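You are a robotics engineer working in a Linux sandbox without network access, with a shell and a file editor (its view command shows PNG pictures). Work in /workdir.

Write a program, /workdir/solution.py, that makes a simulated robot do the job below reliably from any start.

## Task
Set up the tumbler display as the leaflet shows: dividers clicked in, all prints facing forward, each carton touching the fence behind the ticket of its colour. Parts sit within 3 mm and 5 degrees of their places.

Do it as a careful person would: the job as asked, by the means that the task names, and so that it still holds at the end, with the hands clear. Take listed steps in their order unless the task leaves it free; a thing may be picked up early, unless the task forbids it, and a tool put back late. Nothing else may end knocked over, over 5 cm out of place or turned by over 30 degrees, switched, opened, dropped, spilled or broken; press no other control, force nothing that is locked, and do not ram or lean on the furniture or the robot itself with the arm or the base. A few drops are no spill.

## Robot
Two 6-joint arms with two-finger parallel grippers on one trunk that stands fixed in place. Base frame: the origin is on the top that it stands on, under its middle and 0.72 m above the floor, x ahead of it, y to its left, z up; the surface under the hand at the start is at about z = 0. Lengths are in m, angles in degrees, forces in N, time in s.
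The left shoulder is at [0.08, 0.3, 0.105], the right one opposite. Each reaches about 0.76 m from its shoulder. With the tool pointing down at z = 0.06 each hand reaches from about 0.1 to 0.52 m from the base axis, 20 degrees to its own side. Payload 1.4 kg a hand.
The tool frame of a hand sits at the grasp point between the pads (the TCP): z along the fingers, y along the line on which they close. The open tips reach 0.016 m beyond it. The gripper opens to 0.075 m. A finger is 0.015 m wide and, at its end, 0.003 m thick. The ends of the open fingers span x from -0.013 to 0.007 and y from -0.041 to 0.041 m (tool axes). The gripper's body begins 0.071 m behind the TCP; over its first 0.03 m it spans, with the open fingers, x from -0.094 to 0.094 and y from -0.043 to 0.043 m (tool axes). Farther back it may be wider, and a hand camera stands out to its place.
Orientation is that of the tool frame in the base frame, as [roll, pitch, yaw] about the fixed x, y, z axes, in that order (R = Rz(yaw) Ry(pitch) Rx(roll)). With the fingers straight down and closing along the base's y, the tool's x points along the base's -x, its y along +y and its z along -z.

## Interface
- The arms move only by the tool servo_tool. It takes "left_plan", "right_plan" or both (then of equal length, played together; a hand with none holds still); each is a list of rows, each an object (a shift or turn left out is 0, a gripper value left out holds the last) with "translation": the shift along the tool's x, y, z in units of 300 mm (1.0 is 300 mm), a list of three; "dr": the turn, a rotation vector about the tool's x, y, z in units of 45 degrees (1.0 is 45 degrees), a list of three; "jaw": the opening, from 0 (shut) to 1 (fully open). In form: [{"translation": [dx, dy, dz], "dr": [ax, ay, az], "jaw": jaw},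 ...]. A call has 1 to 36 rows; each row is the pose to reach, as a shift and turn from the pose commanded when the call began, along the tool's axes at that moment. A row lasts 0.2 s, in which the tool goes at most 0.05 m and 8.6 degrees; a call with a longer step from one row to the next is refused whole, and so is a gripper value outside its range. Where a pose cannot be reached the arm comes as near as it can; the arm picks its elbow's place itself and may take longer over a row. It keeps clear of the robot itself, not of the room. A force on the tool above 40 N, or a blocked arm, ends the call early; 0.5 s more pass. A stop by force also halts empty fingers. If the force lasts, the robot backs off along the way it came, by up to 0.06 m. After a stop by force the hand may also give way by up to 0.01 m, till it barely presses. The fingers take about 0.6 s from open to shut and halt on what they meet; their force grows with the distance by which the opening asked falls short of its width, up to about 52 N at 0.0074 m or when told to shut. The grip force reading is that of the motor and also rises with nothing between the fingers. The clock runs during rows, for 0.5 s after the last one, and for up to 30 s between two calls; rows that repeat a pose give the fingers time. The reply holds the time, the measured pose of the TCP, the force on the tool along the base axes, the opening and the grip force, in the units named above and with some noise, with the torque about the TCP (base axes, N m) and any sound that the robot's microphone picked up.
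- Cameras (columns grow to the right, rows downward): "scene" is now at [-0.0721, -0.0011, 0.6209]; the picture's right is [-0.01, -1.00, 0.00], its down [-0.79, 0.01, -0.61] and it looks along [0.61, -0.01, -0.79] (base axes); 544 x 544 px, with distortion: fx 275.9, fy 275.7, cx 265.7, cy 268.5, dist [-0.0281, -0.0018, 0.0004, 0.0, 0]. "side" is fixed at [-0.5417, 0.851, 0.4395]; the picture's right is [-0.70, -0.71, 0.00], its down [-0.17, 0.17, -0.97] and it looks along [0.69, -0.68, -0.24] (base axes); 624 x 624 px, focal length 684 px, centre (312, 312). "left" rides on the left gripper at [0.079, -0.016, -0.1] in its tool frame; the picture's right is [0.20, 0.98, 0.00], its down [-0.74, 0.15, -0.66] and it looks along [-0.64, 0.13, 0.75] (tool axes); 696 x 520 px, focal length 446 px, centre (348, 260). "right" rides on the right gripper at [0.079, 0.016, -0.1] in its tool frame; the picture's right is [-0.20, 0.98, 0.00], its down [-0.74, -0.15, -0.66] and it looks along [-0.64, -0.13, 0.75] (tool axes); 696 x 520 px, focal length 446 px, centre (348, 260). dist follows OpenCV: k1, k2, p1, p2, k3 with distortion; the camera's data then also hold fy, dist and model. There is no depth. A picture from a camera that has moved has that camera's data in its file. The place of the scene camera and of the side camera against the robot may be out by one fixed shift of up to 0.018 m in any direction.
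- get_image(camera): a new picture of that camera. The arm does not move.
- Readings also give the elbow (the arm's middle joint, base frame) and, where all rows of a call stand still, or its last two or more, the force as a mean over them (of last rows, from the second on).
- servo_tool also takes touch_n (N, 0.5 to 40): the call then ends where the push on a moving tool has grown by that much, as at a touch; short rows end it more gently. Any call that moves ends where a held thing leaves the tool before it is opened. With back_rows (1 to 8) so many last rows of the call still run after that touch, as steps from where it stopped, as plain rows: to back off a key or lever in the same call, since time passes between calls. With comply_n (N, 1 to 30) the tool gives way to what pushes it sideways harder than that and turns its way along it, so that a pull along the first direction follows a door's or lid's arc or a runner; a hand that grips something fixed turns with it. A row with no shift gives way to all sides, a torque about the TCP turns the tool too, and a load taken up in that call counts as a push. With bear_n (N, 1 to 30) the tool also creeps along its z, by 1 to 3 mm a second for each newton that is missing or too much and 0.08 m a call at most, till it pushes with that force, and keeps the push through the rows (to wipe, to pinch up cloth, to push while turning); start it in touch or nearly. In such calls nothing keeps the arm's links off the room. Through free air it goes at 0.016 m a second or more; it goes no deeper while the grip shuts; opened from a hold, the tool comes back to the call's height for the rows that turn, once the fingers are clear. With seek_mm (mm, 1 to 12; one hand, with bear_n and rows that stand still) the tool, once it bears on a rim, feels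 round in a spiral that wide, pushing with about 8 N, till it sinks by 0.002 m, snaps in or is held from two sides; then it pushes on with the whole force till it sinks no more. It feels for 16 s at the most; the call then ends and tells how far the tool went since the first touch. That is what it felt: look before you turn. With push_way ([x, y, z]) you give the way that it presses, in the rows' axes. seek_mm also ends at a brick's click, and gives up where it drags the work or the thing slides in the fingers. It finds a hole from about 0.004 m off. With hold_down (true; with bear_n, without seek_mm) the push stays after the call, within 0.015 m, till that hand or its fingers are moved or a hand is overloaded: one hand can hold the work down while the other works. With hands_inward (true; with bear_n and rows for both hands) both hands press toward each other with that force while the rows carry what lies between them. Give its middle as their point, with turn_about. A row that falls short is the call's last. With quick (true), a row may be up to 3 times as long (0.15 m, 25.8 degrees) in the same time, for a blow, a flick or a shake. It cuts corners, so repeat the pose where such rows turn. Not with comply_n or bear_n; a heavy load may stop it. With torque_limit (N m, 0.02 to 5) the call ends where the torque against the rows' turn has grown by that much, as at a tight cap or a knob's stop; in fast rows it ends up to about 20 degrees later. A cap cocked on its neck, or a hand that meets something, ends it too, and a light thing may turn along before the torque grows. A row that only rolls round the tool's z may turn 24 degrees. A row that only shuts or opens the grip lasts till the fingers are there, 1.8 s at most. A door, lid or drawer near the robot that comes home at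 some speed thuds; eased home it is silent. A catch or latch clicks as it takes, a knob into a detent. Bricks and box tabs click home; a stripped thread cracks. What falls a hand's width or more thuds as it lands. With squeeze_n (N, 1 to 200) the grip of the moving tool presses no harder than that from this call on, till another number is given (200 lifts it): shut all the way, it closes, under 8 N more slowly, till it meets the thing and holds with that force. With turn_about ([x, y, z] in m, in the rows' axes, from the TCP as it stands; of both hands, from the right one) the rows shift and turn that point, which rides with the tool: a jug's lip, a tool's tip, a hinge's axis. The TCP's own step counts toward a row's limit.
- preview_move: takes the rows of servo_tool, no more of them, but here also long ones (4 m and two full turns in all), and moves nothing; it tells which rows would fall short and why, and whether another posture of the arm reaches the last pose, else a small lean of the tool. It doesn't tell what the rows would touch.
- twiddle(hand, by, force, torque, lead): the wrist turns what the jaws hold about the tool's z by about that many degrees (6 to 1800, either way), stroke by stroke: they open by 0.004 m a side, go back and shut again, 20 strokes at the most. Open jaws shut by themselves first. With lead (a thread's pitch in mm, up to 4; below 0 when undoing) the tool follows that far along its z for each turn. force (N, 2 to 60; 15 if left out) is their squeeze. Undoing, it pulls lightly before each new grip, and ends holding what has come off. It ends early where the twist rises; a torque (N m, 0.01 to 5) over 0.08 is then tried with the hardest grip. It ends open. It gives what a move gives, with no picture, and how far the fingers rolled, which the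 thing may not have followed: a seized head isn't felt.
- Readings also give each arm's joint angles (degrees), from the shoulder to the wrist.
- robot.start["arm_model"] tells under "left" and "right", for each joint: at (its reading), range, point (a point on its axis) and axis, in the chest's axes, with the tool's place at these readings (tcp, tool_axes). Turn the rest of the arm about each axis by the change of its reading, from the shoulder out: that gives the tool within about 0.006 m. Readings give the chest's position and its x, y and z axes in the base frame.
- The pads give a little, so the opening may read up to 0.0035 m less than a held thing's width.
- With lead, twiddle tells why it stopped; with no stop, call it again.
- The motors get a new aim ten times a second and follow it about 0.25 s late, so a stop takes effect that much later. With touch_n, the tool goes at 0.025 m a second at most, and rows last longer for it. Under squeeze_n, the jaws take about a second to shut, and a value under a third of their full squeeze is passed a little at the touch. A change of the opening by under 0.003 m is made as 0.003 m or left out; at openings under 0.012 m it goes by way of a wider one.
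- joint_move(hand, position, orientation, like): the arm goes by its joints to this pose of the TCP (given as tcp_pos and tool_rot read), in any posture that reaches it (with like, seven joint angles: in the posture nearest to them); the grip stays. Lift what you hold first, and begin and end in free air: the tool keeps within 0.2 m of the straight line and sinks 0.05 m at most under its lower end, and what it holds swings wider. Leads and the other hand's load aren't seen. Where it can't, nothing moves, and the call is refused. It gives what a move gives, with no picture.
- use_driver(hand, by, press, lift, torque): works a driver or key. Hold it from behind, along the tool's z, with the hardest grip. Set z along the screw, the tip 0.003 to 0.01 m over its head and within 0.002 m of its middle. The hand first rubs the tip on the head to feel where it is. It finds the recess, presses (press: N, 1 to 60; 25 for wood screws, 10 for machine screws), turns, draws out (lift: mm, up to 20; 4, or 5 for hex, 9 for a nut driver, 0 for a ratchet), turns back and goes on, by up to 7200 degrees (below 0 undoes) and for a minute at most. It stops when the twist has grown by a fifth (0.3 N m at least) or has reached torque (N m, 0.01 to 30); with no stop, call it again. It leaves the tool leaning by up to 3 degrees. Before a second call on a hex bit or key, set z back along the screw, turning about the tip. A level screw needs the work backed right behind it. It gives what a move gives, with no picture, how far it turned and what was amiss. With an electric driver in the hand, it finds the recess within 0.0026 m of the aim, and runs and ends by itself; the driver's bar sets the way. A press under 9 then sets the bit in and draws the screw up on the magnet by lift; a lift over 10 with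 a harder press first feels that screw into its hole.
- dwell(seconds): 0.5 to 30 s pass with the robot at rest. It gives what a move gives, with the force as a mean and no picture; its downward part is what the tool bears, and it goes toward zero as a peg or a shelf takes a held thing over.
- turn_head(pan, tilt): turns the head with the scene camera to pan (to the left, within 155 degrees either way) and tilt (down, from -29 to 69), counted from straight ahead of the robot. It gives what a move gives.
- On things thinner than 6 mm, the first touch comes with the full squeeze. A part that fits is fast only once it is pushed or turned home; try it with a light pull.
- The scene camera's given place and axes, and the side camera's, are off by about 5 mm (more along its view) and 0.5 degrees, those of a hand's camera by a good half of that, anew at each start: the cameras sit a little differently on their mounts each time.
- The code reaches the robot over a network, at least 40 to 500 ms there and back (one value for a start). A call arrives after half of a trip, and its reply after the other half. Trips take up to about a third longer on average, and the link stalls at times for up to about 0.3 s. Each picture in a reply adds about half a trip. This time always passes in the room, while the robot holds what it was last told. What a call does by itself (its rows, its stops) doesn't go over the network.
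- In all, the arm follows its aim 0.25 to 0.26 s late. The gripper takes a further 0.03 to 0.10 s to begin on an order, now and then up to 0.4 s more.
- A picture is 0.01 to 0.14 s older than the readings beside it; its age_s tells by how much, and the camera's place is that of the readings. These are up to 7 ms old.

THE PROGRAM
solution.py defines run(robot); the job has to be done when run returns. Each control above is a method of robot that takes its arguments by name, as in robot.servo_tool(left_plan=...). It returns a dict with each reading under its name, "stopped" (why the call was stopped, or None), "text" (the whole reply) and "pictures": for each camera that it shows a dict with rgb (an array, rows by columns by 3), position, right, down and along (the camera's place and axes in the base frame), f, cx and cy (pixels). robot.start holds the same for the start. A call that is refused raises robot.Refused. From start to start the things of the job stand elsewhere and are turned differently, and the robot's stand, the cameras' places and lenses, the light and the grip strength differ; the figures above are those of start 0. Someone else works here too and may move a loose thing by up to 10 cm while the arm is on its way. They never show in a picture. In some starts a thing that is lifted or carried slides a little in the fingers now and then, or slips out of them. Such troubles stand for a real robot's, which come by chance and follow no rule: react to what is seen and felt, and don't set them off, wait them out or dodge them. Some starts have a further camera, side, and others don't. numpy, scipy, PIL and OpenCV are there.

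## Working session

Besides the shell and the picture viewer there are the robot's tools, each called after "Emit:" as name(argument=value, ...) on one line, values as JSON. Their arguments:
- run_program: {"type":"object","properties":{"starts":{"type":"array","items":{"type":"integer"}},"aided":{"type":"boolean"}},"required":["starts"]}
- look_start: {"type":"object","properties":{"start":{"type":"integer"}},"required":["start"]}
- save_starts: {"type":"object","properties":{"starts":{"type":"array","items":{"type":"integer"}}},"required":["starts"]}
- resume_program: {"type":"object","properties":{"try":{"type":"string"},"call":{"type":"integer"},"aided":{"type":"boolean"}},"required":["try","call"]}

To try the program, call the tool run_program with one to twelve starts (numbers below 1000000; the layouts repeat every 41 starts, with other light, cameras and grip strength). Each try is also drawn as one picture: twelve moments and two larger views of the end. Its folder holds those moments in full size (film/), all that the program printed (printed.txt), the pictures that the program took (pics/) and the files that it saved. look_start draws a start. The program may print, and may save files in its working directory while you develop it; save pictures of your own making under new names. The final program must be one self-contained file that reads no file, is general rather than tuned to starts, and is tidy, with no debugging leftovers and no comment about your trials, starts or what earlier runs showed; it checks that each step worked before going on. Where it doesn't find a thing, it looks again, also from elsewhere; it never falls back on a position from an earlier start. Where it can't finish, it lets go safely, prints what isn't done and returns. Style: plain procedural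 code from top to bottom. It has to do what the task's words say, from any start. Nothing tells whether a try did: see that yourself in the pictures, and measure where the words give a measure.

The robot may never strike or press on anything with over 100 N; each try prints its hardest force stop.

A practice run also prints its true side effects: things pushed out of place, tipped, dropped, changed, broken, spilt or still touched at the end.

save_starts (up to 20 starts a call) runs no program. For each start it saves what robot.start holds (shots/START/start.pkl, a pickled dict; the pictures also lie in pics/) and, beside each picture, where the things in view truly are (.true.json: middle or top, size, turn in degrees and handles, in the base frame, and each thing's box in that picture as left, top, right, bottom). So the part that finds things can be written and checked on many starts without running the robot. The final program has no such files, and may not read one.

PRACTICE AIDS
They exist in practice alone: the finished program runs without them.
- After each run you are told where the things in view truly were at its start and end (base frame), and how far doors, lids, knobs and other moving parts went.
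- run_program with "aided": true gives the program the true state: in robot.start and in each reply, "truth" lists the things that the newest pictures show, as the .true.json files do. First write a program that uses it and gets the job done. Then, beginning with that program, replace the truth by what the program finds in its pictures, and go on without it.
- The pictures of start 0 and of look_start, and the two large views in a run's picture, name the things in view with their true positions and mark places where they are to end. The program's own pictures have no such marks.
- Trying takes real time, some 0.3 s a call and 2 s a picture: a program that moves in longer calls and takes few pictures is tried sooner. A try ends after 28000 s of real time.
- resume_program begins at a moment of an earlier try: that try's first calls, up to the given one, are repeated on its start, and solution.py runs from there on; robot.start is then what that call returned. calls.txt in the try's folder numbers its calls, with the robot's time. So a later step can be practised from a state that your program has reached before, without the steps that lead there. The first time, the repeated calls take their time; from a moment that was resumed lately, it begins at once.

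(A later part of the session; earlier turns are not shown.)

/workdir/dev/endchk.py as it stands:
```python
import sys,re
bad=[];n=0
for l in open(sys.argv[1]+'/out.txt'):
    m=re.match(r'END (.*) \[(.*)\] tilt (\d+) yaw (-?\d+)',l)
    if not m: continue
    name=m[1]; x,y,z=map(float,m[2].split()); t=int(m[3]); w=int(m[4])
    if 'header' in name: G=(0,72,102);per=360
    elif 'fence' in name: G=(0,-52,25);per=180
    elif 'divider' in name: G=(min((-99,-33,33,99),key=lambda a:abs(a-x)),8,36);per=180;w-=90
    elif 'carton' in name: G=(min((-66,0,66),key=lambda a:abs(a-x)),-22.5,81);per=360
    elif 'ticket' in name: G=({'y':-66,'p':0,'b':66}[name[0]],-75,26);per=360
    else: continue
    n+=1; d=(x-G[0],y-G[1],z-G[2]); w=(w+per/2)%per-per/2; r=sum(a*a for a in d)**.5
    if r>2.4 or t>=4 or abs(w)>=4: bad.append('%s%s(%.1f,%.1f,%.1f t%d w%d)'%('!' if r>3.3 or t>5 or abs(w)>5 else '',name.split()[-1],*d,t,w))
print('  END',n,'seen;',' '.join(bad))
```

```bash
cd /workdir; for r in 258 259 263 264; do echo == $r; grep -A1 '^  lean ticket\|^NUDGE ticket\|^PLAN ticket' runs/031_start$r/out.txt | grep -v '^--\|watch\|travel' | sed 's/  TRUE.*in deck \(\[[^]]*\]\).*tilt\(.*\)/ T \1 \2/' | awk '{printf "%s ; ", substr($0,1,52)} /NUDGE|PLAN/{print ""}' | cut -c1-700 | head -12; echo; done; grep -n 'TRUE' dev/dbg.py | cut -c1-400
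```

```text
== 258
PLAN ticket 2 -66 0.5996012862300358 right [0.0 0.0  ; 
  lean ticket 2 [1.2] ;  T [-65.5 -75.4 26.0]  3 yaw 0 [0.007, 0.045] ;   lean ticket 2 [-3.5] ;  T [-66.2 -74.2 26.0]  2 yaw 0 [0.007, 0.045] ; PLAN ticket 3 0 0.840629678117822 right [0.0 0.0 34. ; 
  lean ticket 3 [3.4] ;  T [0.6 -75.9 26.0]  6 yaw 0 [0.007, 0.045] ;   lean ticket 3 [2.4] ;  T [-0.7 -76.5 26.0]  5 yaw 0 [0.007, 0.045] ;   lean ticket 3 [2.4] ;  T [-0.7 -76.5 26.0]  5 yaw 0 [0.007, 0.045] ;   lean ticket 3 [2.2] ;  T [-0.4 -75.6 26.0]  4 yaw 0 [0.007, 0.045] ; PLAN ticket 1 66 0.946484853398287 right [0.0 0.0 37 ; 
  lean ticket 1 [-2.3] ;  T [67.3 -74.4 26.0]  0 yaw 0 [0.007, 0.045] ;   lean ticket 1 [-5.3] ;  T [67.3 -74.4 26.0]  0 yaw 0 [0.007, 0.045] ;   lean ticket 1 [-0.7] ;  T [67.3 -74.4 26.0]  0 yaw 0 [0.007, 0.045] ; NUDGE ticket 1 left -1 [0.0 -5.1 46.5 | 0.0 176.7 34 ; 
  lean ticket 1 [0.7] ;  T [67.0 -75.4 26.0]  3 yaw 0 [0.007, 0.045] ;   lean ticket 1 [2.7] ;  T [66.7 -76.3 26.0]  5 yaw 0 [0.007, 0.045] ;   lean ticket 1 [4.1] ;  T [66.7 -76.3 26.0]  5 yaw 0 [0.007, 0.045] ;   lean ticket 1 [3.5] ;  T [66.7 -76.3 26.0]  5 yaw 0 [0.007, 0.045] ; NUDGE ticket 1 left 1 [-6.0 -5.1 46.5 | 0.0 176.7 34 ; 
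  lean ticket 1 [-0.5] ;  T [67.0 -75.4 26.0]  2 yaw 0 [0.007, 0.045] ;   lean ticket 1 [-2.4] ;  T [67.3 -74.4 26.0]  0 yaw 0 [0.007, 0.045] ;   lean ticket 1 [-0.5] ;  T [67.3 -74.4 26.0]  0 yaw 0 [0.007, 0.045] ;   lean ticket 1 [-1.2] ;  T [67.3 -74.4 26.0]  0 yaw 0 [0.007, 0.045] ;   lean ticket 2 [-0.1] ;  T [-65.5 -75.4 26.0]  0 yaw 0 [0.007, 0.045] ;   lean ticket 2 [4.4] ;  T [-65.5 -75.4 26.0]  0 yaw 0 [0.007, 0.045] ;   lean ticket 3 [-4.9] ;  T [1.2 -74.0 26.0]  5 yaw 0 [0.007, 0.045] ;   lean ticket 3 [-4.8] ;  T [1.2 -74.0 26.0]  5 yaw 0 [0.007, 0.045] ; NUDGE ticket 3 left -1 [-6.0 -4.8 45.8 | 2.2 169.5 3 ; 
  lean ticket 3 [3.0] ;  T [1.5 -76.2 26.0]  5 yaw 0 [0.007, 0.045] ;   lean ticket 3 [3.4] ;  T [1.5 -76.2 26.0]  5 yaw 0 [0.007, 0.045] ;   lean ticket 3 [4.4] ;  T [1.5 -76.2 26.0]  5 yaw 0 [0.007, 0.045] ; NUDGE ticket 3 left 1 [0.0 -5.1 46.5 | 0.0 176.7 34. ; 
  lean ticket 3 [-0.9] ;  T [0.9 -74.9 26.0]  1 yaw 0 [0.007, 0.045] ;   lean ticket 3 [-2.6] ;  T [0.9 -74.9 26.0]  0 yaw 0 [0.007, 0.045] ;   lean ticket 3 [-5.6] ;  T [0.9 -74.9 26.0]  0 yaw 0 [0.007, 0.045] ;   lean ticket 3 [-0.9] ;  T [0.9 -74.9 26.0]  0 yaw 0 [0.007, 0.045] ; NUDGE ticket 3 left -1 [0.0 -4.8 45.8 | 2.2 169.5 32 ; 
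  lean ticket 3 [3.3] ;  T [1.5 -76.2 26.0]  5 yaw 0 [0.007, 0.045] ;   lean ticket 3 [4.0] ;  T [1.5 -76.2 26.0]  5 yaw 0 [0.007, 0.045] ;   lean ticket 3 [3.7] ;  T [1.5 -76.2 26.0]  5 yaw 0 [0.007, 0.045] ; 

== 259
PLAN ticket 2 -66 0.774490523049453 right [0.0 0.0 3 ; 
  lean ticket 2 [-4.6] ;  T [-65.7 -74.1 26.0]  4 yaw 0 [0.007, 0.045] ; PLAN ticket 3 0 0.5894717417695915 right [0.0 0.0 34 ; 
  lean ticket 3 [-3.2] ;  T [0.2 -74.4 26.0]  1 yaw 0 [0.007, 0.045] ; PLAN ticket 1 66 0.8541111404474431 right [0.0 0.0 3 ; 
  lean ticket 1 [-4.8] ;  T [66.8 -74.0 26.0]  4 yaw 0 [0.007, 0.045] ;   lean ticket 1 [-3.7] ;  T [66.8 -74.0 26.0]  4 yaw 0 [0.007, 0.045] ;   lean ticket 1 [-3.7] ;  T [66.8 -74.0 26.0]  4 yaw 0 [0.007, 0.045] ; NUDGE ticket 1 left -1 [0.0 -4.8 45.8 | 2.2 169.5 32 ; 
  lean ticket 1 [4.4] ;  T [66.9 -75.4 26.0]  5 yaw 0 [0.007, 0.045] ;   lean ticket 1 [3.6] ;  T [66.9 -75.4 26.0]  5 yaw 0 [0.007, 0.045] ;   lean ticket 1 [3.7] ;  T [66.9 -75.4 26.0]  5 yaw 0 [0.007, 0.045] ; NUDGE ticket 1 left 1 [0.0 -4.8 45.8 | -157.7 -2.0 1 ; 
  lean ticket 1 [-0.6] ;  T [66.8 -74.0 26.0]  0 yaw 0 [0.007, 0.045] ;   lean ticket 1 [-3.7] ;  T [66.8 -74.0 26.0]  4 yaw 0 [0.007, 0.045] ;   lean ticket 1 [-3.2] ;  T [66.8 -74.0 26.0]  4 yaw 0 [0.007, 0.045] ;   lean ticket 1 [-3.3] ;  T [66.8 -74.0 26.0]  4 yaw 0 [0.007, 0.045] ; NUDGE ticket 1 left -1 [0.0 -4.8 45.8 | -157.7 -2.0  ; 
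  lean ticket 1 [4.6] ;  T [66.9 -75.4 26.0]  5 yaw 0 [0.007, 0.045] ;   lean ticket 1 [3.9] ;  T [66.9 -75.4 26.0]  5 yaw 0 [0.007, 0.045] ;   lean ticket 1 [3.8] ;  T [66.9 -75.4 26.0]  5 yaw 0 [0.007, 0.045] ;   lean ticket 2 [-3.9] ;  T [-65.7 -74.1 26.0]  5 yaw 0 [0.007, 0.045] ;   lean ticket 2 [-4.3] ;  T [-65.7 -74.1 26.0]  5 yaw 0 [0.007, 0.045] ; NUDGE ticket 2 left -1 [0.0 -4.8 45.8 | -157.7 -2.0  ; 
  lean ticket 2 [4.3] ;  T [-66.3 -76.2 26.0]  5 yaw 0 [0.007, 0.045] ;   lean ticket 2 [3.8] ;  T [-66.3 -76.2 26.0]  5 yaw 0 [0.007, 0.045] ;   lean ticket 2 [3.7] ;  T [-66.3 -76.2 26.0]  5 yaw 0 [0.007, 0.045] ; NUDGE ticket 2 left 1 [0.0 -5.1 46.5 | -158.0 0.0 0. ; 
  lean ticket 2 [-1.0] ;  T [-66.4 -74.8 26.0]  0 yaw 0 [0.007, 0.045] ;   lean ticket 2 [-3.1] ;  T [-65.7 -74.1 26.0]  3 yaw 0 [0.007, 0.045] ;   lean ticket 2 [-2.7] ;  T [-65.7 -74.1 26.0]  3 yaw 0 [0.007, 0.045] ;   lean ticket 2 [-2.7] ;  T [-65.7 -74.1 26.0]  3 yaw 0 [0.007, 0.045] ;   lean ticket 3 [-2.3] ;  T [0.2 -74.4 26.0]  2 yaw 0 [0.007, 0.045] ;   lean ticket 3 [-2.1] ;  T [0.2 -74.4 26.0]  2 yaw 0 [0.007, 0.045] ; 

== 263
PLAN ticket 2 -66 0.6081901482823924 right [6.0 0.0  ; 
  lean ticket 2 [-1.0] ;  T [-65.9 -74.7 26.0]  0 yaw 0 [0.007, 0.045] ;   lean ticket 2 [-1.9] ;  T [-65.9 -74.7 26.0]  1 yaw 0 [0.007, 0.045] ;   lean ticket 2 [-2.4] ;  T [-65.9 -74.7 26.0]  2 yaw 0 [0.007, 0.045] ; PLAN ticket 3 0 0.9323293780493053 right [0.0 0.0 36 ; 
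  lean ticket 3 [-0.7] ;  T [0.8 -74.7 26.0]  1 yaw 0 [0.007, 0.046] ;   lean ticket 3 [-1.5] ;  T [0.8 -74.7 26.0]  1 yaw 0 [0.007, 0.045] ;   lean ticket 3 [-2.3] ;  T [0.8 -74.7 26.0]  2 yaw 0 [0.007, 0.045] ; PLAN ticket 1 66 0.9463510225978949 right [0.0 0.0 3 ; 
  lean ticket 1 [-1.5] ;  T [65.4 -74.2 26.0]  1 yaw 0 [0.007, 0.045] ;   lean ticket 1 [-4.8] ;  T [65.4 -74.2 27.0]  4 yaw 0 [0.007, 0.046] ;   lean ticket 1 [-5.9] ;  T [65.4 -74.2 26.0]  5 yaw 0 [0.007, 0.045] ;   lean ticket 1 [-5.5] ;  T [65.4 -74.2 26.0]  5 yaw 0 [0.007, 0.045] ; NUDGE ticket 1 right -1 [0.0 -4.8 45.8 | 2.2 169.5 3 ; 
  lean ticket 1 [-0.5] ;  T [65.6 -75.2 26.0]  0 yaw 0 [0.007, 0.045] ;   lean ticket 1 [4.1] ;  T [65.8 -76.1 26.0]  5 yaw 0 [0.007, 0.045] ;   lean ticket 1 [4.3] ;  T [65.8 -76.1 26.0]  5 yaw 0 [0.007, 0.045] ;   lean ticket 1 [3.8] ;  T [65.8 -76.1 26.0]  5 yaw 0 [0.007, 0.045] ; NUDGE ticket 1 right 1 [0.0 -4.8 45.8 | 2.2 169.5 32 ; 
  lean ticket 1 [0.5] ;  T [65.6 -75.2 26.0]  1 yaw 0 [0.007, 0.045] ;   lean ticket 1 [-2.0] ;  T [65.4 -74.2 26.0]  1 yaw 0 [0.007, 0.045] ;   lean ticket 1 [-3.2] ;  T [65.4 -74.2 26.0]  3 yaw 0 [0.007, 0.045] ;   lean ticket 1 [-4.9] ;  T [66.3 -74.0 26.0]  5 yaw 0 [0.007, 0.045] ;   lean ticket 1 [-4.6] ;  T [66.3 -74.0 26.0]  5 yaw 0 [0.007, 0.045] ; NUDGE ticket 1 right -1 [0.0 -4.5 45.1 | 4.2 162.2 3 ; 
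  lean ticket 1 [2.4] ;  T [65.6 -75.2 26.0]  3 yaw 0 [0.007, 0.045] ;   lean ticket 1 [4.5] ;  T [65.8 -76.1 26.0]  5 yaw 0 [0.007, 0.045] ;   lean ticket 1 [4.4] ;  T [65.8 -76.1 26.0]  5 yaw 0 [0.007, 0.045] ;   lean ticket 2 [-1.8] ;  T [-65.9 -74.7 26.0]  2 yaw 0 [0.007, 0.045] ;   lean ticket 2 [-2.3] ;  T [-65.9 -74.7 26.0]  2 yaw 0 [0.007, 0.045] ;   lean ticket 3 [-4.9] ;  T [0.6 -73.8 26.0]  5 yaw 0 [0.007, 0.045] ;   lean ticket 3 [-4.6] ;  T [0.6 -73.8 26.0]  5 yaw 0 [0.007, 0.045] ; NUDGE ticket 3 right -1 [0.0 -4.8 45.8 | 2.2 169.5 3 ; 
  lean ticket 3 [0.9] ;  T [-0.1 -75.0 26.0]  1 yaw 0 [0.007, 0.045] ;   lean ticket 3 [3.7] ;  T [0.1 -75.9 26.0]  4 yaw 0 [0.007, 0.045] ;   lean ticket 3 [2.8] ;  T [0.1 -75.9 26.0]  4 yaw 0 [0.007, 0.045] ;   lean ticket 3 [3.7] ;  T [0.1 -75.9 26.0]  4 yaw 0 [0.007, 0.045] ; NUDGE ticket 3 right 1 [0.0 -5.1 46.5 | 0.0 176.7 34 ; 
  lean ticket 3 [-1.3] ;  T [-0.1 -75.0 26.0]  1 yaw 0 [0.007, 0.045] ;   lean ticket 3 [-3.6] ;  T [-0.4 -74.0 26.0]  4 yaw 0 [0.007, 0.045] ;   lean ticket 3 [-4.3] ;  T [-0.4 -74.0 26.0]  4 yaw 0 [0.007, 0.045] ;   lean ticket 3 [-4.1] ;  T [-0.4 -74.0 26.0]  4 yaw 0 [0.007, 0.045] ; NUDGE ticket 3 right -1 [0.0 -4.8 45.8 | 2.2 169.5 3 ; 
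  lean ticket 3 [1.6] ;  T [0.1 -75.9 26.0]  2 yaw 0 [0.007, 0.045] ;   lean ticket 3 [2.6] ;  T [0.1 -75.9 26.0]  3 yaw 0 [0.007, 0.045] ;   lean ticket 3 [3.0] ;  T [0.1 -75.9 26.0]  3 yaw 0 [0.007, 0.045] ;   lean ticket 3 [1.8] ;  T [0.1 -75.9 26.0]  3 yaw 0 [0.007, 0.045] ; 

== 264
PLAN ticket 2 -66 0.48493129742305574 right [0.0 0.0 ; 
  lean ticket 2 [-1.2] ;  T [-67.0 -72.9 26.0]  1 yaw 0 [0.007, 0.045] ;   lean ticket 2 [-1.6] ;  T [-66.5 -73.8 26.0]  1 yaw 0 [0.007, 0.045] ;   lean ticket 2 [-1.6] ;  T [-66.5 -73.8 26.0]  1 yaw 0 [0.007, 0.045] ;   lean ticket 2 [-1.4] ;  T [-66.5 -73.8 26.0]  1 yaw 0 [0.007, 0.045] ; PLAN ticket 3 0 0.51165633024797 right [0.0 0.0 36.2 ; 
  lean ticket 3 [-2.3] ;  T [-0.1 -73.6 26.0]  2 yaw 0 [0.007, 0.045] ; PLAN ticket 1 66 0.4847244188305432 right [0.0 0.0 3 ; 
  lean ticket 1 [0.6] ;  T [65.0 -75.2 26.0]  2 yaw 0 [0.007, 0.045] ;   lean ticket 1 [-0.6] ;  T [65.0 -75.2 26.0]  0 yaw 0 [0.007, 0.045] ;   lean ticket 1 [-0.9] ;  T [64.5 -74.4 26.0]  0 yaw 0 [0.007, 0.045] ;   lean ticket 1 [-1.0] ;  T [65.0 -75.2 26.0]  0 yaw 0 [0.007, 0.045] ;   lean ticket 1 [-4.5] ;  T [65.9 -74.7 26.0]  5 yaw 0 [0.007, 0.045] ;   lean ticket 1 [-4.4] ;  T [65.9 -74.7 26.0]  5 yaw 0 [0.007, 0.045] ; NUDGE ticket 1 left -1 [0.0 -4.8 45.8 | -157.7 -2.0  ; 
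  lean ticket 1 [0.2] ;  T [65.6 -76.1 26.0]  1 yaw 0 [0.007, 0.045] ;   lean ticket 1 [1.7] ;  T [65.6 -76.1 26.0]  3 yaw 0 [0.007, 0.045] ;   lean ticket 1 [4.1] ;  T [65.2 -77.5 26.0]  5 yaw 0 [0.007, 0.045] ;   lean ticket 1 [4.1] ;  T [65.2 -77.5 26.0]  5 yaw 0 [0.007, 0.045] ;   lean ticket 1 [-1.1] ;  T [65.2 -77.5 26.0]  5 yaw 0 [0.007, 0.045] ;   lean ticket 2 [-4.4] ;  T [-65.6 -73.3 26.0]  5 yaw 0 [0.007, 0.045] ;   lean ticket 2 [nan] ;  T [-65.6 -73.3 26.0]  5 yaw 0 [0.007, 0.045] ;   lean ticket 2 [-3.8] ;  T [-65.6 -73.3 26.0]  5 yaw 0 [0.007, 0.045] ; NUDGE ticket 2 right -1 [0.0 -4.5 45.1 | 4.2 -162.2  ; 
  lean ticket 2 [1.6] ;  T [-65.5 -75.5 26.0]  2 yaw 0 [0.007, 0.045] ;   lean ticket 2 [1.1] ;  T [-66.0 -74.6 26.0]  2 yaw 0 [0.007, 0.045] ;   lean ticket 2 [4.2] ;  T [-65.5 -75.5 26.0]  5 yaw 0 [0.007, 0.045] ;   lean ticket 2 [4.0] ;  T [-65.5 -75.5 26.0]  5 yaw 0 [0.007, 0.045] ;   lean ticket 2 [4.1] ;  T [-65.5 -75.5 26.0]  5 yaw 0 [0.007, 0.045] ; NUDGE ticket 2 right 1 [0.0 -4.5 45.1 | 4.2 -162.2 - ; 
  lean ticket 2 [-2.2] ;  T [-66.8 -75.2 26.0]  2 yaw 0 [0.007, 0.045] ;   lean ticket 2 [-3.5] ;  T [-66.5 -73.8 26.0]  5 yaw 0 [0.007, 0.045] ;   lean ticket 2 [-4.2] ;  T [-66.5 -73.8 26.0]  5 yaw 0 [0.007, 0.045] ; NUDGE ticket 2 right -1 [0.0 -4.5 45.1 | 4.2 -162.2  ; 
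  lean ticket 2 [2.8] ;  T [-66.3 -76.0 26.0]  4 yaw 0 [0.007, 0.045] ;   lean ticket 2 [3.7] ;  T [-66.3 -76.0 26.0]  5 yaw 0 [0.007, 0.045] ;   lean ticket 2 [3.9] ;  T [-66.3 -76.0 26.0]  5 yaw 0 [0.007, 0.045] ;   lean ticket 3 [-3.9] ;  T [0.4 -74.4 26.0]  5 yaw 0 [0.007, 0.045] ;   lean ticket 3 [-4.4] ;  T [0.4 -74.4 26.0]  5 yaw 0 [0.007, 0.045] ; NUDGE ticket 3 left -1 [0.0 -4.8 45.8 | -157.7 -2.0  ; 
  lean ticket 3 [-2.4] ;  T [0.4 -74.4 26.0]  2 yaw 0 [0.007, 0.045] ;   lean ticket 3 [4.2] ;  T [0.6 -76.7 26.0]  5 yaw 0 [0.007, 0.045] ;   lean ticket 3 [4.2] ;  T [0.6 -76.7 26.0]  5 yaw 0 [0.007, 0.045] ;   lean ticket 3 [4.4] ;  T [0.6 -76.7 26.0]  5 yaw 0 [0.007, 0.045] ; NUDGE ticket 3 left 1 [0.0 -4.8 45.8 | -157.7 -2.0 1 ; 
  lean ticket 3 [-2.0] ;  T [-0.5 -74.9 26.0]  2 yaw 0 [0.007, 0.045] ;   lean ticket 3 [-4.4] ;  T [-1.0 -74.1 26.0]  5 yaw 0 [0.007, 0.045] ;   lean ticket 3 [nan] ;  T [-1.0 -74.1 26.0]  5 yaw 0 [0.007, 0.045] ;   lean ticket 3 [-4.5] ;  T [-1.0 -74.1 26.0]  5 yaw 0 [0.007, 0.045] ; NUDGE ticket 3 left -1 [0.0 -4.8 45.8 | -157.7 -2.0  ; 
  lean ticket 3 [-2.8] ;  T [-0.5 -74.9 26.0]  3 yaw 0 [0.007, 0.045] ;   lean ticket 3 [3.5] ;  T [-0.8 -76.3 26.0]  5 yaw 0 [0.007, 0.045] ;   lean ticket 3 [3.6] ;  T [-0.8 -76.3 26.0]  5 yaw 0 [0.007, 0.045] ;   lean ticket 3 [3.7] ;  T [-0.8 -76.3 26.0]  5 yaw 0 [0.007, 0.045] ; 

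37:    print('  TRUE',name,'in deck',f((inv(D)@_true(x))[:3,3]),'believed',f((inv(pose_of('deck'))@c)[:3,3]),'tilt',x['tilt'],'yaw',round(np.degrees(yaw_of(inv(D)@_true(x)))),x['foot_top_z'])
```

```bash
cd /workdir; cat src/l_survey.py
```

```text
# ---------------------------------------------------------------- looking round

CARTONS = [colour + ' carton' for colour in LANES]
# What stands on the table, with its height.
STANDING = {'header rack': 0.2, 'leaflet stand': 0.27, 'deck': 0.04, 'divider rack': 0.07,
            **dict.fromkeys(CARTONS, 0.13), 'ticket rack': 0.05}


def begin(robot):
    """Sets up what is known of the robot itself."""
    WORLD['robot'] = robot
    for hand in HANDS:
        ARMS[hand] = dict(bias=np.zeros(6), slot=new_slot(), lead=np.zeros(6), trim=np.zeros(6), heard='', away=None,
                          K=make_view(robot.start['pictures'][hand])['K'])
        WORLD['errors'][ARMS[hand]['slot'], ARMS[hand]['slot']] = np.diag(JOINT_ERRORS ** 2)
        set_thing(hand + ' camera', hand, camera_mount(hand), (3, 3, 3, 0.3, 0.3, 0.3))
        set_thing(hand + ' fingers', hand, np.eye(4), [0] * 6, shape=finger_shape(hand, OPENING))
    set_thing('mast', None, np.eye(4), (9, 9, 9, 0, 0, 0))
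    set_thing('head', 'mast', make_view(robot.start['pictures']['scene'])['T'], [0] * 6)
    set_thing('scene camera', 'head', np.eye(4), (3, 3, 5, 0.5, 0.5, 0.5))
    read(robot.start)
    for arm in ARMS.values():
        arm['aim'] = arm['seen'] = arm['q']


def way_up(hand):
    """A way to the parking place that needs no knowledge of the room: the fingertips rise straight up first."""
    start = pose_of(hand)
    heights, tilts = np.meshgrid(np.linspace(0, 0.24 - start[2, 3], 30), np.arange(60) * DEG, indexing='ij')
    q = ik(hand, shift(z=heights) @ start @ turn(1, -tilts))
    way = q[np.arange(30), (np.minimum(slack(q), 3) - tilts).argmax(1)]
    way = np.vstack([true_angles(hand), way[slack(way) > 0]])
    return np.vstack([way, np.linspace(way[-1], PARKED[hand], 60)[1:]])


def calibrate(hand):
    """Finds where a hand's camera sits from how it sees the fingers."""
    view = take_view(hand)
    locate({**view, 'free': view['bare']}, hand + ' fingers')


def missing():
    return [name for name in STANDING if name not in THINGS or THINGS[name].get('lost') and THINGS[name]['on'] is None]


def find(view, name):
    """Looks for a thing anywhere on the table, or round where it was; a rack comes with its parts."""
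    known, kind = name in THINGS, 'carton' if name in CARTONS else name
    T = search(view, name, pose_of(name)[:2, 3], 0.25) if known else search(view, name)
    DEV.say('  find', name, g([x[0] for x in DEV.found[:3]], 2), T is not None and f(T))  #D
    if T is None:
        return
    set_thing(name, None, T, (50, 50, 0.1, 0.02, 0.02, 10), kind=kind, shape=SHAPES[kind])
    if name in CARTONS:
        THINGS[name].update(colour=name.split()[0], votes=np.zeros(4))
    for part, at in {} if known else RACKS.get(name, {}).items():
        set_thing(part, name, at, IN_SLOT, kind=part.split()[0], shape=SHAPES[part.split()[0]])
        if 'ticket' in part:
            THINGS[part].update(votes=np.zeros(4), paints=np.zeros(3))
    THINGS[name]['lost'] = not locate(view, name, False)
    for part in [name] + riders_of(name):
        if 'votes' in THINGS[part]:
            read_print(view, part)


def nearer_first(point):
    return sorted(HANDS, key=lambda hand: norm(point[:2] - BASE[hand][:2]))


def survey():
    """Finds what is missing: with the head, which turns if need be, and where that can't see, with a free hand."""
    robot, (pan, tilt) = WORLD['robot'], WORLD['robot'].start['head pan, tilt']
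    for swing in (0, 30, -30):
        if missing():
            if swing:
                robot.turn_head(pan=pan + swing, tilt=tilt)
            view = take_view('scene')
            for name in missing():
                find(view, name)
            if swing:
                robot.turn_head(pan=pan, tilt=tilt)
    table, view = spots(range(75, 600, 25), range(-650, 651, 25), [20]), None
    table = table[np.min([norm(table - BASE[hand], axis=1) for hand in HANDS], 0) < 0.55]
    table = table[gap(table[:, None], 0, obstacles(*missing())[1:]) > 0]
    need = np.where(gap(table[:, None], 0, boxes_of(set(missing()) & set(THINGS))) < 0.1, 8.0, 1.0)
    for _ in range(12):
        if set(missing()) <= {'leaflet stand'}:
            break
        need[visible(view or take_view('scene'), table)] *= 0.25
        around = norm(table[:, None] - table, axis=2) < 0.08
        k = (around @ need).argmax()
        need[around[k]] *= 0.4
        set_thing('spot', None, shift(*table[k, :2]), [0] * 6, shape=SHAPES['spot'])
        WORLD['unknown'] = [box(shift(0.65), (1000, 2000, max(STANDING[name] for name in missing()) / MM))]
        for hand in nearer_first(table[k]):
            if not riders_of(hand) and watch(hand, 'spot'):
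                view = take_view(hand)
                for name in sorted(set(STANDING) & set(THINGS), key=lambda name: name in missing()):
                    if THINGS[name]['on'] is None and locate(view, name):
                        THINGS[name]['lost'] = False
                for name in missing():
                    find(view, name)
                park(hand)
                break
        WORLD['unknown'] = []
    if 'leaflet stand' in THINGS:
        THINGS['leaflet stand']['lost'] = False
    for name in set(missing()) - {'leaflet stand'}:
        raise Trouble(f'the {name} is nowhere to be seen')


def inspect(name, hands, facing=ANYHOW):
    """Takes a close look at a thing with the first of these hands that can. Tells whether it was seen."""
    for hand in hands:
        if not riders_of(hand):
            park(other(hand))
            base = THINGS[name]['on']
            if watch(hand, name, *[base] * bool(base), facing=facing):
                parts = [part for part in riders_of(base or name) if 'votes' in THINGS[part] and part != name]
                return name in look([hand], *[base] * bool(base), name, *parts)
    return False


def get_to_know():
    """Looks closely at all things of the job, for their exact places, their colours and their fronts."""
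    survey()
    for hand in HANDS:
        inspect('deck', [hand])
    for name in ('divider rack', 'header rack', 'ticket rack'):
        hands = nearer_first(pose_of(name)[:3, 3])
        if not inspect(name, hands, FACE_ON if name == 'ticket rack' else ANYHOW):
            inspect(name, hands[::-1])
    tickets = list(RACKS['ticket rack'])
    for name in tickets * 2:
        if THINGS[name]['votes'].max() < 0.25 or THINGS[name]['paints'].max() < 0.5:
            inspect(name, nearer_first(pose_of(name)[:3, 3]), FACE_ON)
    usual = np.sign(sum(THINGS[name]['votes'] for name in tickets))
    for name, colour in zip(tickets, linear_sum_assignment([-THINGS[name]['paints'] for name in tickets])[1]):
        THINGS[name].update(colour=list(LANES)[colour], votes=THINGS[name]['votes'] + 0.2 * usual)
        face_front(name)
        DEV.say('  ticket', name, THINGS[name]['colour'], g(THINGS[name]['paints']), g(THINGS[name]['votes'], 2))  #D
```

```bash
cd /workdir; cat dev/dbg.py | cut -c1-260; cat dev/build.py; ls dev; ls runs/031_start263 | grep -v '^v' | head -30
```

```text
import os,pickle,time
class DEV:
    n=0; last=None; im=None; log=[]; out='.'; quiet=False; truth=None
    def draw(im,view,model,T,boxes,col,scale=1):
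        k,uv,n=in_sight(view,model,T,boxes)
        for u in uv: cv2.circle(im,tuple((((u+.5)*scale-.5)*16).astype(int)),12,col,-1,cv2.LINE_AA,4)
    def image(view,scale=1):
        im=np.clip(view['rgb'][...,::-1],0,255).astype('u1').copy()
        return cv2.resize(im,None,fx=scale,fy=scale,interpolation=cv2.INTER_CUBIC)
    def located(view,name,m,T0,T1,boxes,share,seen,z,found):
        if view['rgb'] is not DEV.last: DEV.last=view['rgb']; DEV.n+=1; DEV.im=DEV.image(view); DEV.row=0
        if not found: DEV.draw(DEV.im,view,m,T0,boxes,(255,0,255))
        DEV.draw(DEV.im,view,m,T1,boxes,(0,255,0) if found else (0,0,255)); DEV.row+=1
        cv2.putText(DEV.im,f'{DEV.n} {name} {share:.2f} {seen} z{norm(z):.1f}',(4,len(DEV.im)-16*DEV.row+10),0,.5,(0,255,255),1,cv2.LINE_AA)
        cv2.imwrite(f'{DEV.out}/v{DEV.n:03d}.jpg',DEV.im)
        v=twist(inv(T0)@T1)
        if not DEV.quiet: print(f'    v{DEV.n} {view["camera"][:5]} {name} {"ok" if found else "MISS"} {share:.2f}/{seen} z={norm(z):.1f}',f(v))
def f(v):
    v=np.asarray(v)
    if v.shape==(4,4): v=twist(v)
    return '['+' '.join('%.1f'%x for x in v[:3]/MM)+(' | '+' '.join('%.1f'%x for x in v[3:]/DEG) if len(v)>3 else '')+']'
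def g(v,k=1): return '['+' '.join('%.*f'%(k,x) for x in np.ravel(v))+']'
def _sent(hand,part,opening,options,reply):
    DEV.log.append(('move',hand,np.vstack([ARMS[hand]['aim'],part]),ARMS[hand]['q'],opening,options,{k:v for k,v in reply.items() if k!='truth'}))
    if reply.get('truth'): DEV.truth=reply['truth']
DEV.sent=_sent
DEV.say=lambda *a:print(*a,flush=True)
def _true(x):
    return place(*x['centre'][:2],x['yaw']*DEG+(np.pi/2 if 'divider' in x['name'] else 0),x['centre'][2])
def _check(name):
    tr=WORLD['robot'].truth if hasattr(WORLD['robot'],'truth') else None
    if not tr: return
    D=[x for x in tr if 'deck' in x['name']]; k=THINGS[name]['kind']; c=pose_of(name)@shift(z=SIZE[k][2]/2e3)
    X=[x for x in tr if k in x['name']]
    if not D or not X: return
    x=min(X,key=lambda x:norm(x['centre']-c[:3,3])); D=place(*D[0]['centre'][:2],D[0]['yaw']*DEG)
    print('  TRUE',name,'in deck',f((inv(D)@_true(x))[:3,3]),'believed',f((inv(pose_of('deck'))@c)[:3,3]),'tilt',x['tilt'],'yaw',round(np.degrees(yaw_of(inv(D)@_true(x)))),x['foot_top_z'])
DEV.check=_check
def _end():
    tr=WORLD['robot'].get_image(camera='scene').get('truth') or []
    D=[place(*x['centre'][:2],x['yaw']*DEG) for x in tr if 'deck' in x['name']]
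    for x in tr if D else []: print('END',x['name'],f((inv(D[0])@_true(x))[:3,3]),'tilt',x['tilt'],'yaw',round(np.degrees(yaw_of(inv(D[0])@_true(x)))))
DEV.end=_end
DEV.trail=[]; DEV.placed={}
def _felt(way,start,held):
    k=int(np.abs(way).argmax()); t=np.array(DEV.trail); DEV.trail=[]
    print('  feel',g(way,0),'from',f(start),'to',f(t[-1,:3]*MM),'held' if held else 'free',len(t))
    print('    trail',' '.join('%.1f%s/%.1f'%(r[k],'' if k==2 else ',%.1f'%r[2],r[3]) for r in t))
DEV.felt=_felt
def _moved(tr):
    D=[place(*x['centre'][:2],x['yaw']*DEG) for x in tr if 'deck' in x['name']]
    for x in tr if D else []:
        p=(inv(D[0])@_true(x))[:3,3]/MM; z=[v for k,v in (('carton',81),('ticket',26),('fence',25),('divider',36)) if k in x['name']]
        if z and abs(p[0])<110 and abs(p[1])<86 and abs(p[2]-z[0])<2:
            key=(x['name'],round(p[0]/33)); v=np.r_[p[:2],x['tilt']]; old=DEV.placed.get(key)
            if old is None or (np.abs(v-old)>(2.4,2.2,2.5)).any():
                if old is not None: print('  MOVED',key,g(old),'->',g(v),'v',DEV.n)
                DEV.placed[key]=v
class Spy:
    def __init__(s,r): s.r=r; s.truth=r.start.get('truth'); s.start=r.start; s.Refused=r.Refused
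    def __getattr__(s,k):
        def call(**kw):
            r=getattr(s.r,k)(**kw)
            DEV.pics+=k=='get_image'
            if k=='get_image' and r.get('truth'): s.truth=r['truth']; _moved(s.truth)
            return r
        return call
def setup_truth(robot):
    begin(robot if isinstance(robot,Spy) else Spy(robot))
    add_truth(robot.start['truth'])
def add_truth(tr):
    O={}
    for x in tr: O.setdefault(x['name'],[]).append(place(*x['centre'][:2],x['yaw']*DEG))
    def add(n,k,on,T,s):
        if n not in THINGS: set_thing(n,on,T,s,kind=k,shape=SHAPES[k])
    F=(4,4,.1,.02,.02,1)
    if 'display deck' in O: add('deck','deck',None,O['display deck'][0],F)
    if 'header board' in O:
        H=O['header board'][0]; add('header rack','header rack',None,H,F); add('header','header','header rack',shift(z=.005),IN_SLOT); add('fence','fence','header rack',shift(0,-.046,.005),IN_SLOT)
        add('divider rack','divider rack',None,H@place(.03,-.174,np.pi/2),F)
        for i in range(4): add(f'divider {i+1}','divider','divider rack',shift(0,.04*i-.06,.006),IN_SLOT)
        add('ticket rack','ticket rack',None,H@shift(.58,-.214),F)
        for c,x in (('blue',-.062),('yellow',0),('pink',.062)): add(f'ticket {round(x/.062)+2}','ticket','ticket rack',shift(x,0,.005),IN_SLOT); THINGS[f'ticket {round(x/.062)+2}']['colour']=c
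    for i,T in enumerate(O.get('little tumbler carton',[])): add(list(LANES)[i]+' carton','carton',None,T,F); THINGS[list(LANES)[i]+' carton'].update(colour=list(LANES)[i],votes=np.array([1.,0,0,0]))
    if 'leaflet' in O and 'leaflet' not in THINGS: set_thing('leaflet',None,O['leaflet'][0]@shift(0,-.094)@LEAFLET_LEAN,(4,4,4,1,1,1),kind='leaflet',shape=SHAPES['leaflet'])
def run(robot):
    import traceback,sys
    old=sys.stdout; sys.stdout=open('out.txt','w',buffering=1)
    try: run2(Spy(robot)); DEV.end()
    except Exception: traceback.print_exc(file=sys.stdout); print('CRASH'); old.write(traceback.format_exc()[-200:])
    finally: pickle.dump(DEV.log,open('log.pkl','wb')); sys.stdout=old
DEV.pics=0; DEV.ring=[]; DEV.troubles=0
def snapshot():
    import copy
    return copy.deepcopy(({n:{k:v for k,v in t.items() if k!='shape'} for n,t in THINGS.items()},{h:dict(a,heard='') for h,a in ARMS.items()},WORLD['errors'],DEV.pics,DEV.n))
def restore(s):
    import copy
    T,A,WORLD['errors'],DEV.pics,DEV.n=copy.deepcopy(s); THINGS.clear(); THINGS.update(T); ARMS.update(A)
    for n,t in THINGS.items(): t['shape']=SHAPES.get(t['kind'] or n) if 'fingers' not in n else finger_shape(n.split()[0],.075)
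_take_view=take_view
def take_view(eye):
    DEV.ring=DEV.ring[-11:]+[(eye,snapshot())]
    return _take_view(eye)
def _trouble(self,*a):
    Exception.__init__(self,*a)
    if 'OFFLINE' in globals(): return
    import traceback
    DEV.troubles+=1; print('RAISE',DEV.troubles,*a,'@',' '.join(x.name for x in traceback.extract_stack()[-7:-1]),'call',len(DEV.log)+DEV.pics)
    if DEV.troubles<12: pickle.dump(DEV.ring+[('now',snapshot())],open(f'trouble{DEV.troubles}.pkl','wb'))
Trouble.__init__=_trouble

def doubt_between(name, on, T):
    A = outward(inv(T)) @ (errors_of(name) - errors_of(on))
    return A @ WORLD['errors'] @ A.T
import glob,sys,re
src=''.join(open(n).read()+'\n' for n in sorted(glob.glob('/workdir/src/[a-z]_*.py')))
args=sys.argv[1:]
if args==['final']:
    src=''.join(l for l in src.splitlines(True) if not l.rstrip().endswith('#D'))
    src=re.sub(r'\n+(# -----)',r'\n\n\n\1',src); src=re.sub(r'\n{2,}(def |class )',r'\n\n\n\1',src).rstrip()+'\n'
else:
    src+='\nrun2=run\n'+open('/workdir/dev/dbg.py').read()+''.join(open(a).read() for a in args)
open('/workdir/solution.py','w').write(src)
compile(src,'solution.py','exec')
F
S
all3.sh
an1.py
an10.py
an11.py
an12.py
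an13.py
an14.py
an15.py
an16.py
an2.py
an20.py
an21.py
an22.py
an3.py
an30.py
an4.py
an5.py
an6.py
an7.py
an8.py
an9.py
br.py
build.py
chk.py
dbg.py
e1.py
e2.py
e20.py
e3.py
e4.py
e5.py
ed.py
endchk.py
ev.sh
ex1.py
ex2.py
ex3.py
ex4.py
ex5.py
ex6.py
ex7.py
ex8.py
ex9.py
exp1.py
exp1m.py
explib.py
f1.py
f2.py
fits.pkl
fs.py
g1.py
g2.py
g3.py
kin.py
kin0.py
lean_stat.py
lg.py
ln.py
load.py
mont.py
mv.py
mv2.py
names.py
p1.py
p2.py
p3.py
p4.py
p5.py
plot.py
pr.sh
q1.py
replay.py
rp.py
sm.sh
study.py
study2.py
t1.py
t2.py
t3.py
t4.py
t5.py
t6.py
t7.py
t8.py
t9.py
top.py
views0.pkl
calls.txt
film
film.png
log.pkl
out.txt
pics
printed.txt
solution.py
```

```bash
cd /workdir/dev; ls -t *.py | head -14; for f in $(grep -l 'def run2' *.py | xargs ls -t | head -2); do echo "== $f"; cut -c1-240 $f; done; tail -3 ../runs/031_start263/calls.txt; tail -2 ../runs/031_start264/calls.txt; cat sm.sh
```

```text
exp1m.py
exp1.py
lean_stat.py
ln.py
e20.py
fs.py
t3.py
e5.py
e4.py
q1.py
dbg.py
e3.py
br.py
e2.py
== exp1.py

def straighten(name): return True
def run2(robot):
    begin(robot)
    for hand in HANDS:
        drive(hand, way_up(hand), 0.025, 7)
        calibrate(hand)
    persist(get_to_know)
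    persist(do_step, [('ticket', 0)])
    name=[n for n,t in THINGS.items() if t.get('done')][0]
    guides, dislike, opening = NUDGES['ticket']
    set_thing('place','deck',THINGS[name]['home'],[0]*6)
    tools = pose_of('place') @ guides
    eases = np.array([ease(hand, np.stack([tools, shift(z=0.03) @ tools]), opening, obstacles(name)) for hand in HANDS])
    k, chosen = np.unravel_index(np.where(eases > 0, eases-.5*dislike, -9).argmax(), eases.shape)
    hand, guide = HANDS[k], guides[chosen]; eye=other(hand)
    out=[]
    for rep in range(2):
        park(eye)
        travel(hand, reach(hand, pose_of('place') @ shift(z=0.04) @ guide), 0.016)
        look([hand],'deck',name)
        watch(eye,name,'deck',facing=(0,0.3))
        for y in (0.011,-0.011,0.011,-0.011):
            look([hand],'deck',name)
            glide(hand,[pose_of('place')@shift(0,a,z)@guide for a,z in ((0,0.02),(0,-0.003),(y,-0.003),(0,-0.003),(0,0.04))],0.003)
            WORLD['robot'].dwell(seconds=1)
            r=WORLD['robot'].get_image(camera=eye)
            DEV.check(name)
            lean_of(eye,name)
            out.append((rep,y,r['pictures'][eye],inv(pose_of(eye+' camera'))@pose_of('deck')@THINGS[name]['home']))
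        pickle.dump(out,open('exp.pkl','wb'))
    for hand in HANDS: get_clear(hand)
== ex9.py
def run2(robot):
    begin(Spy(robot))
    for h in HANDS: print(drive(h,way_up(h),0.025,7),g((true_angles(h)-PARKED[h])/DEG))
    r=robot.get_image(camera='scene'); print(r['text'], robot.start['head pan, tilt'] if 'head pan, tilt' in robot.start else list(robot.start))
    pickle.dump(dict(start=robot.start,q={h:ARMS[h]['q'] for h in HANDS},pic=r['pictures']['scene'],truth=r.get('truth')),open('survey.pkl','wb'))
1516 2254.5 s get_image
1517 2260.2 s servo_tool
1518 2260.3 s get_image
1156 1778.1 s servo_tool
1157 1778.2 s get_image
# summary of troubles and the end state of each try of a run
for d in /workdir/runs/$1_*; do echo "== $(basename $d) $(grep -c '^DONE' $d/out.txt) done; slid fits $(grep -c '~ ok' $d/out.txt)"; grep -n '^RAISE\|^CRASH\|^Not done' $d/out.txt | sed 's/ @ .* \([a-z_]* [a-z_]*\) call/ @ \1/' | cut -c1-${2:-130} | head -${3:-8}; python3 /workdir/dev/endchk.py $d; done
```

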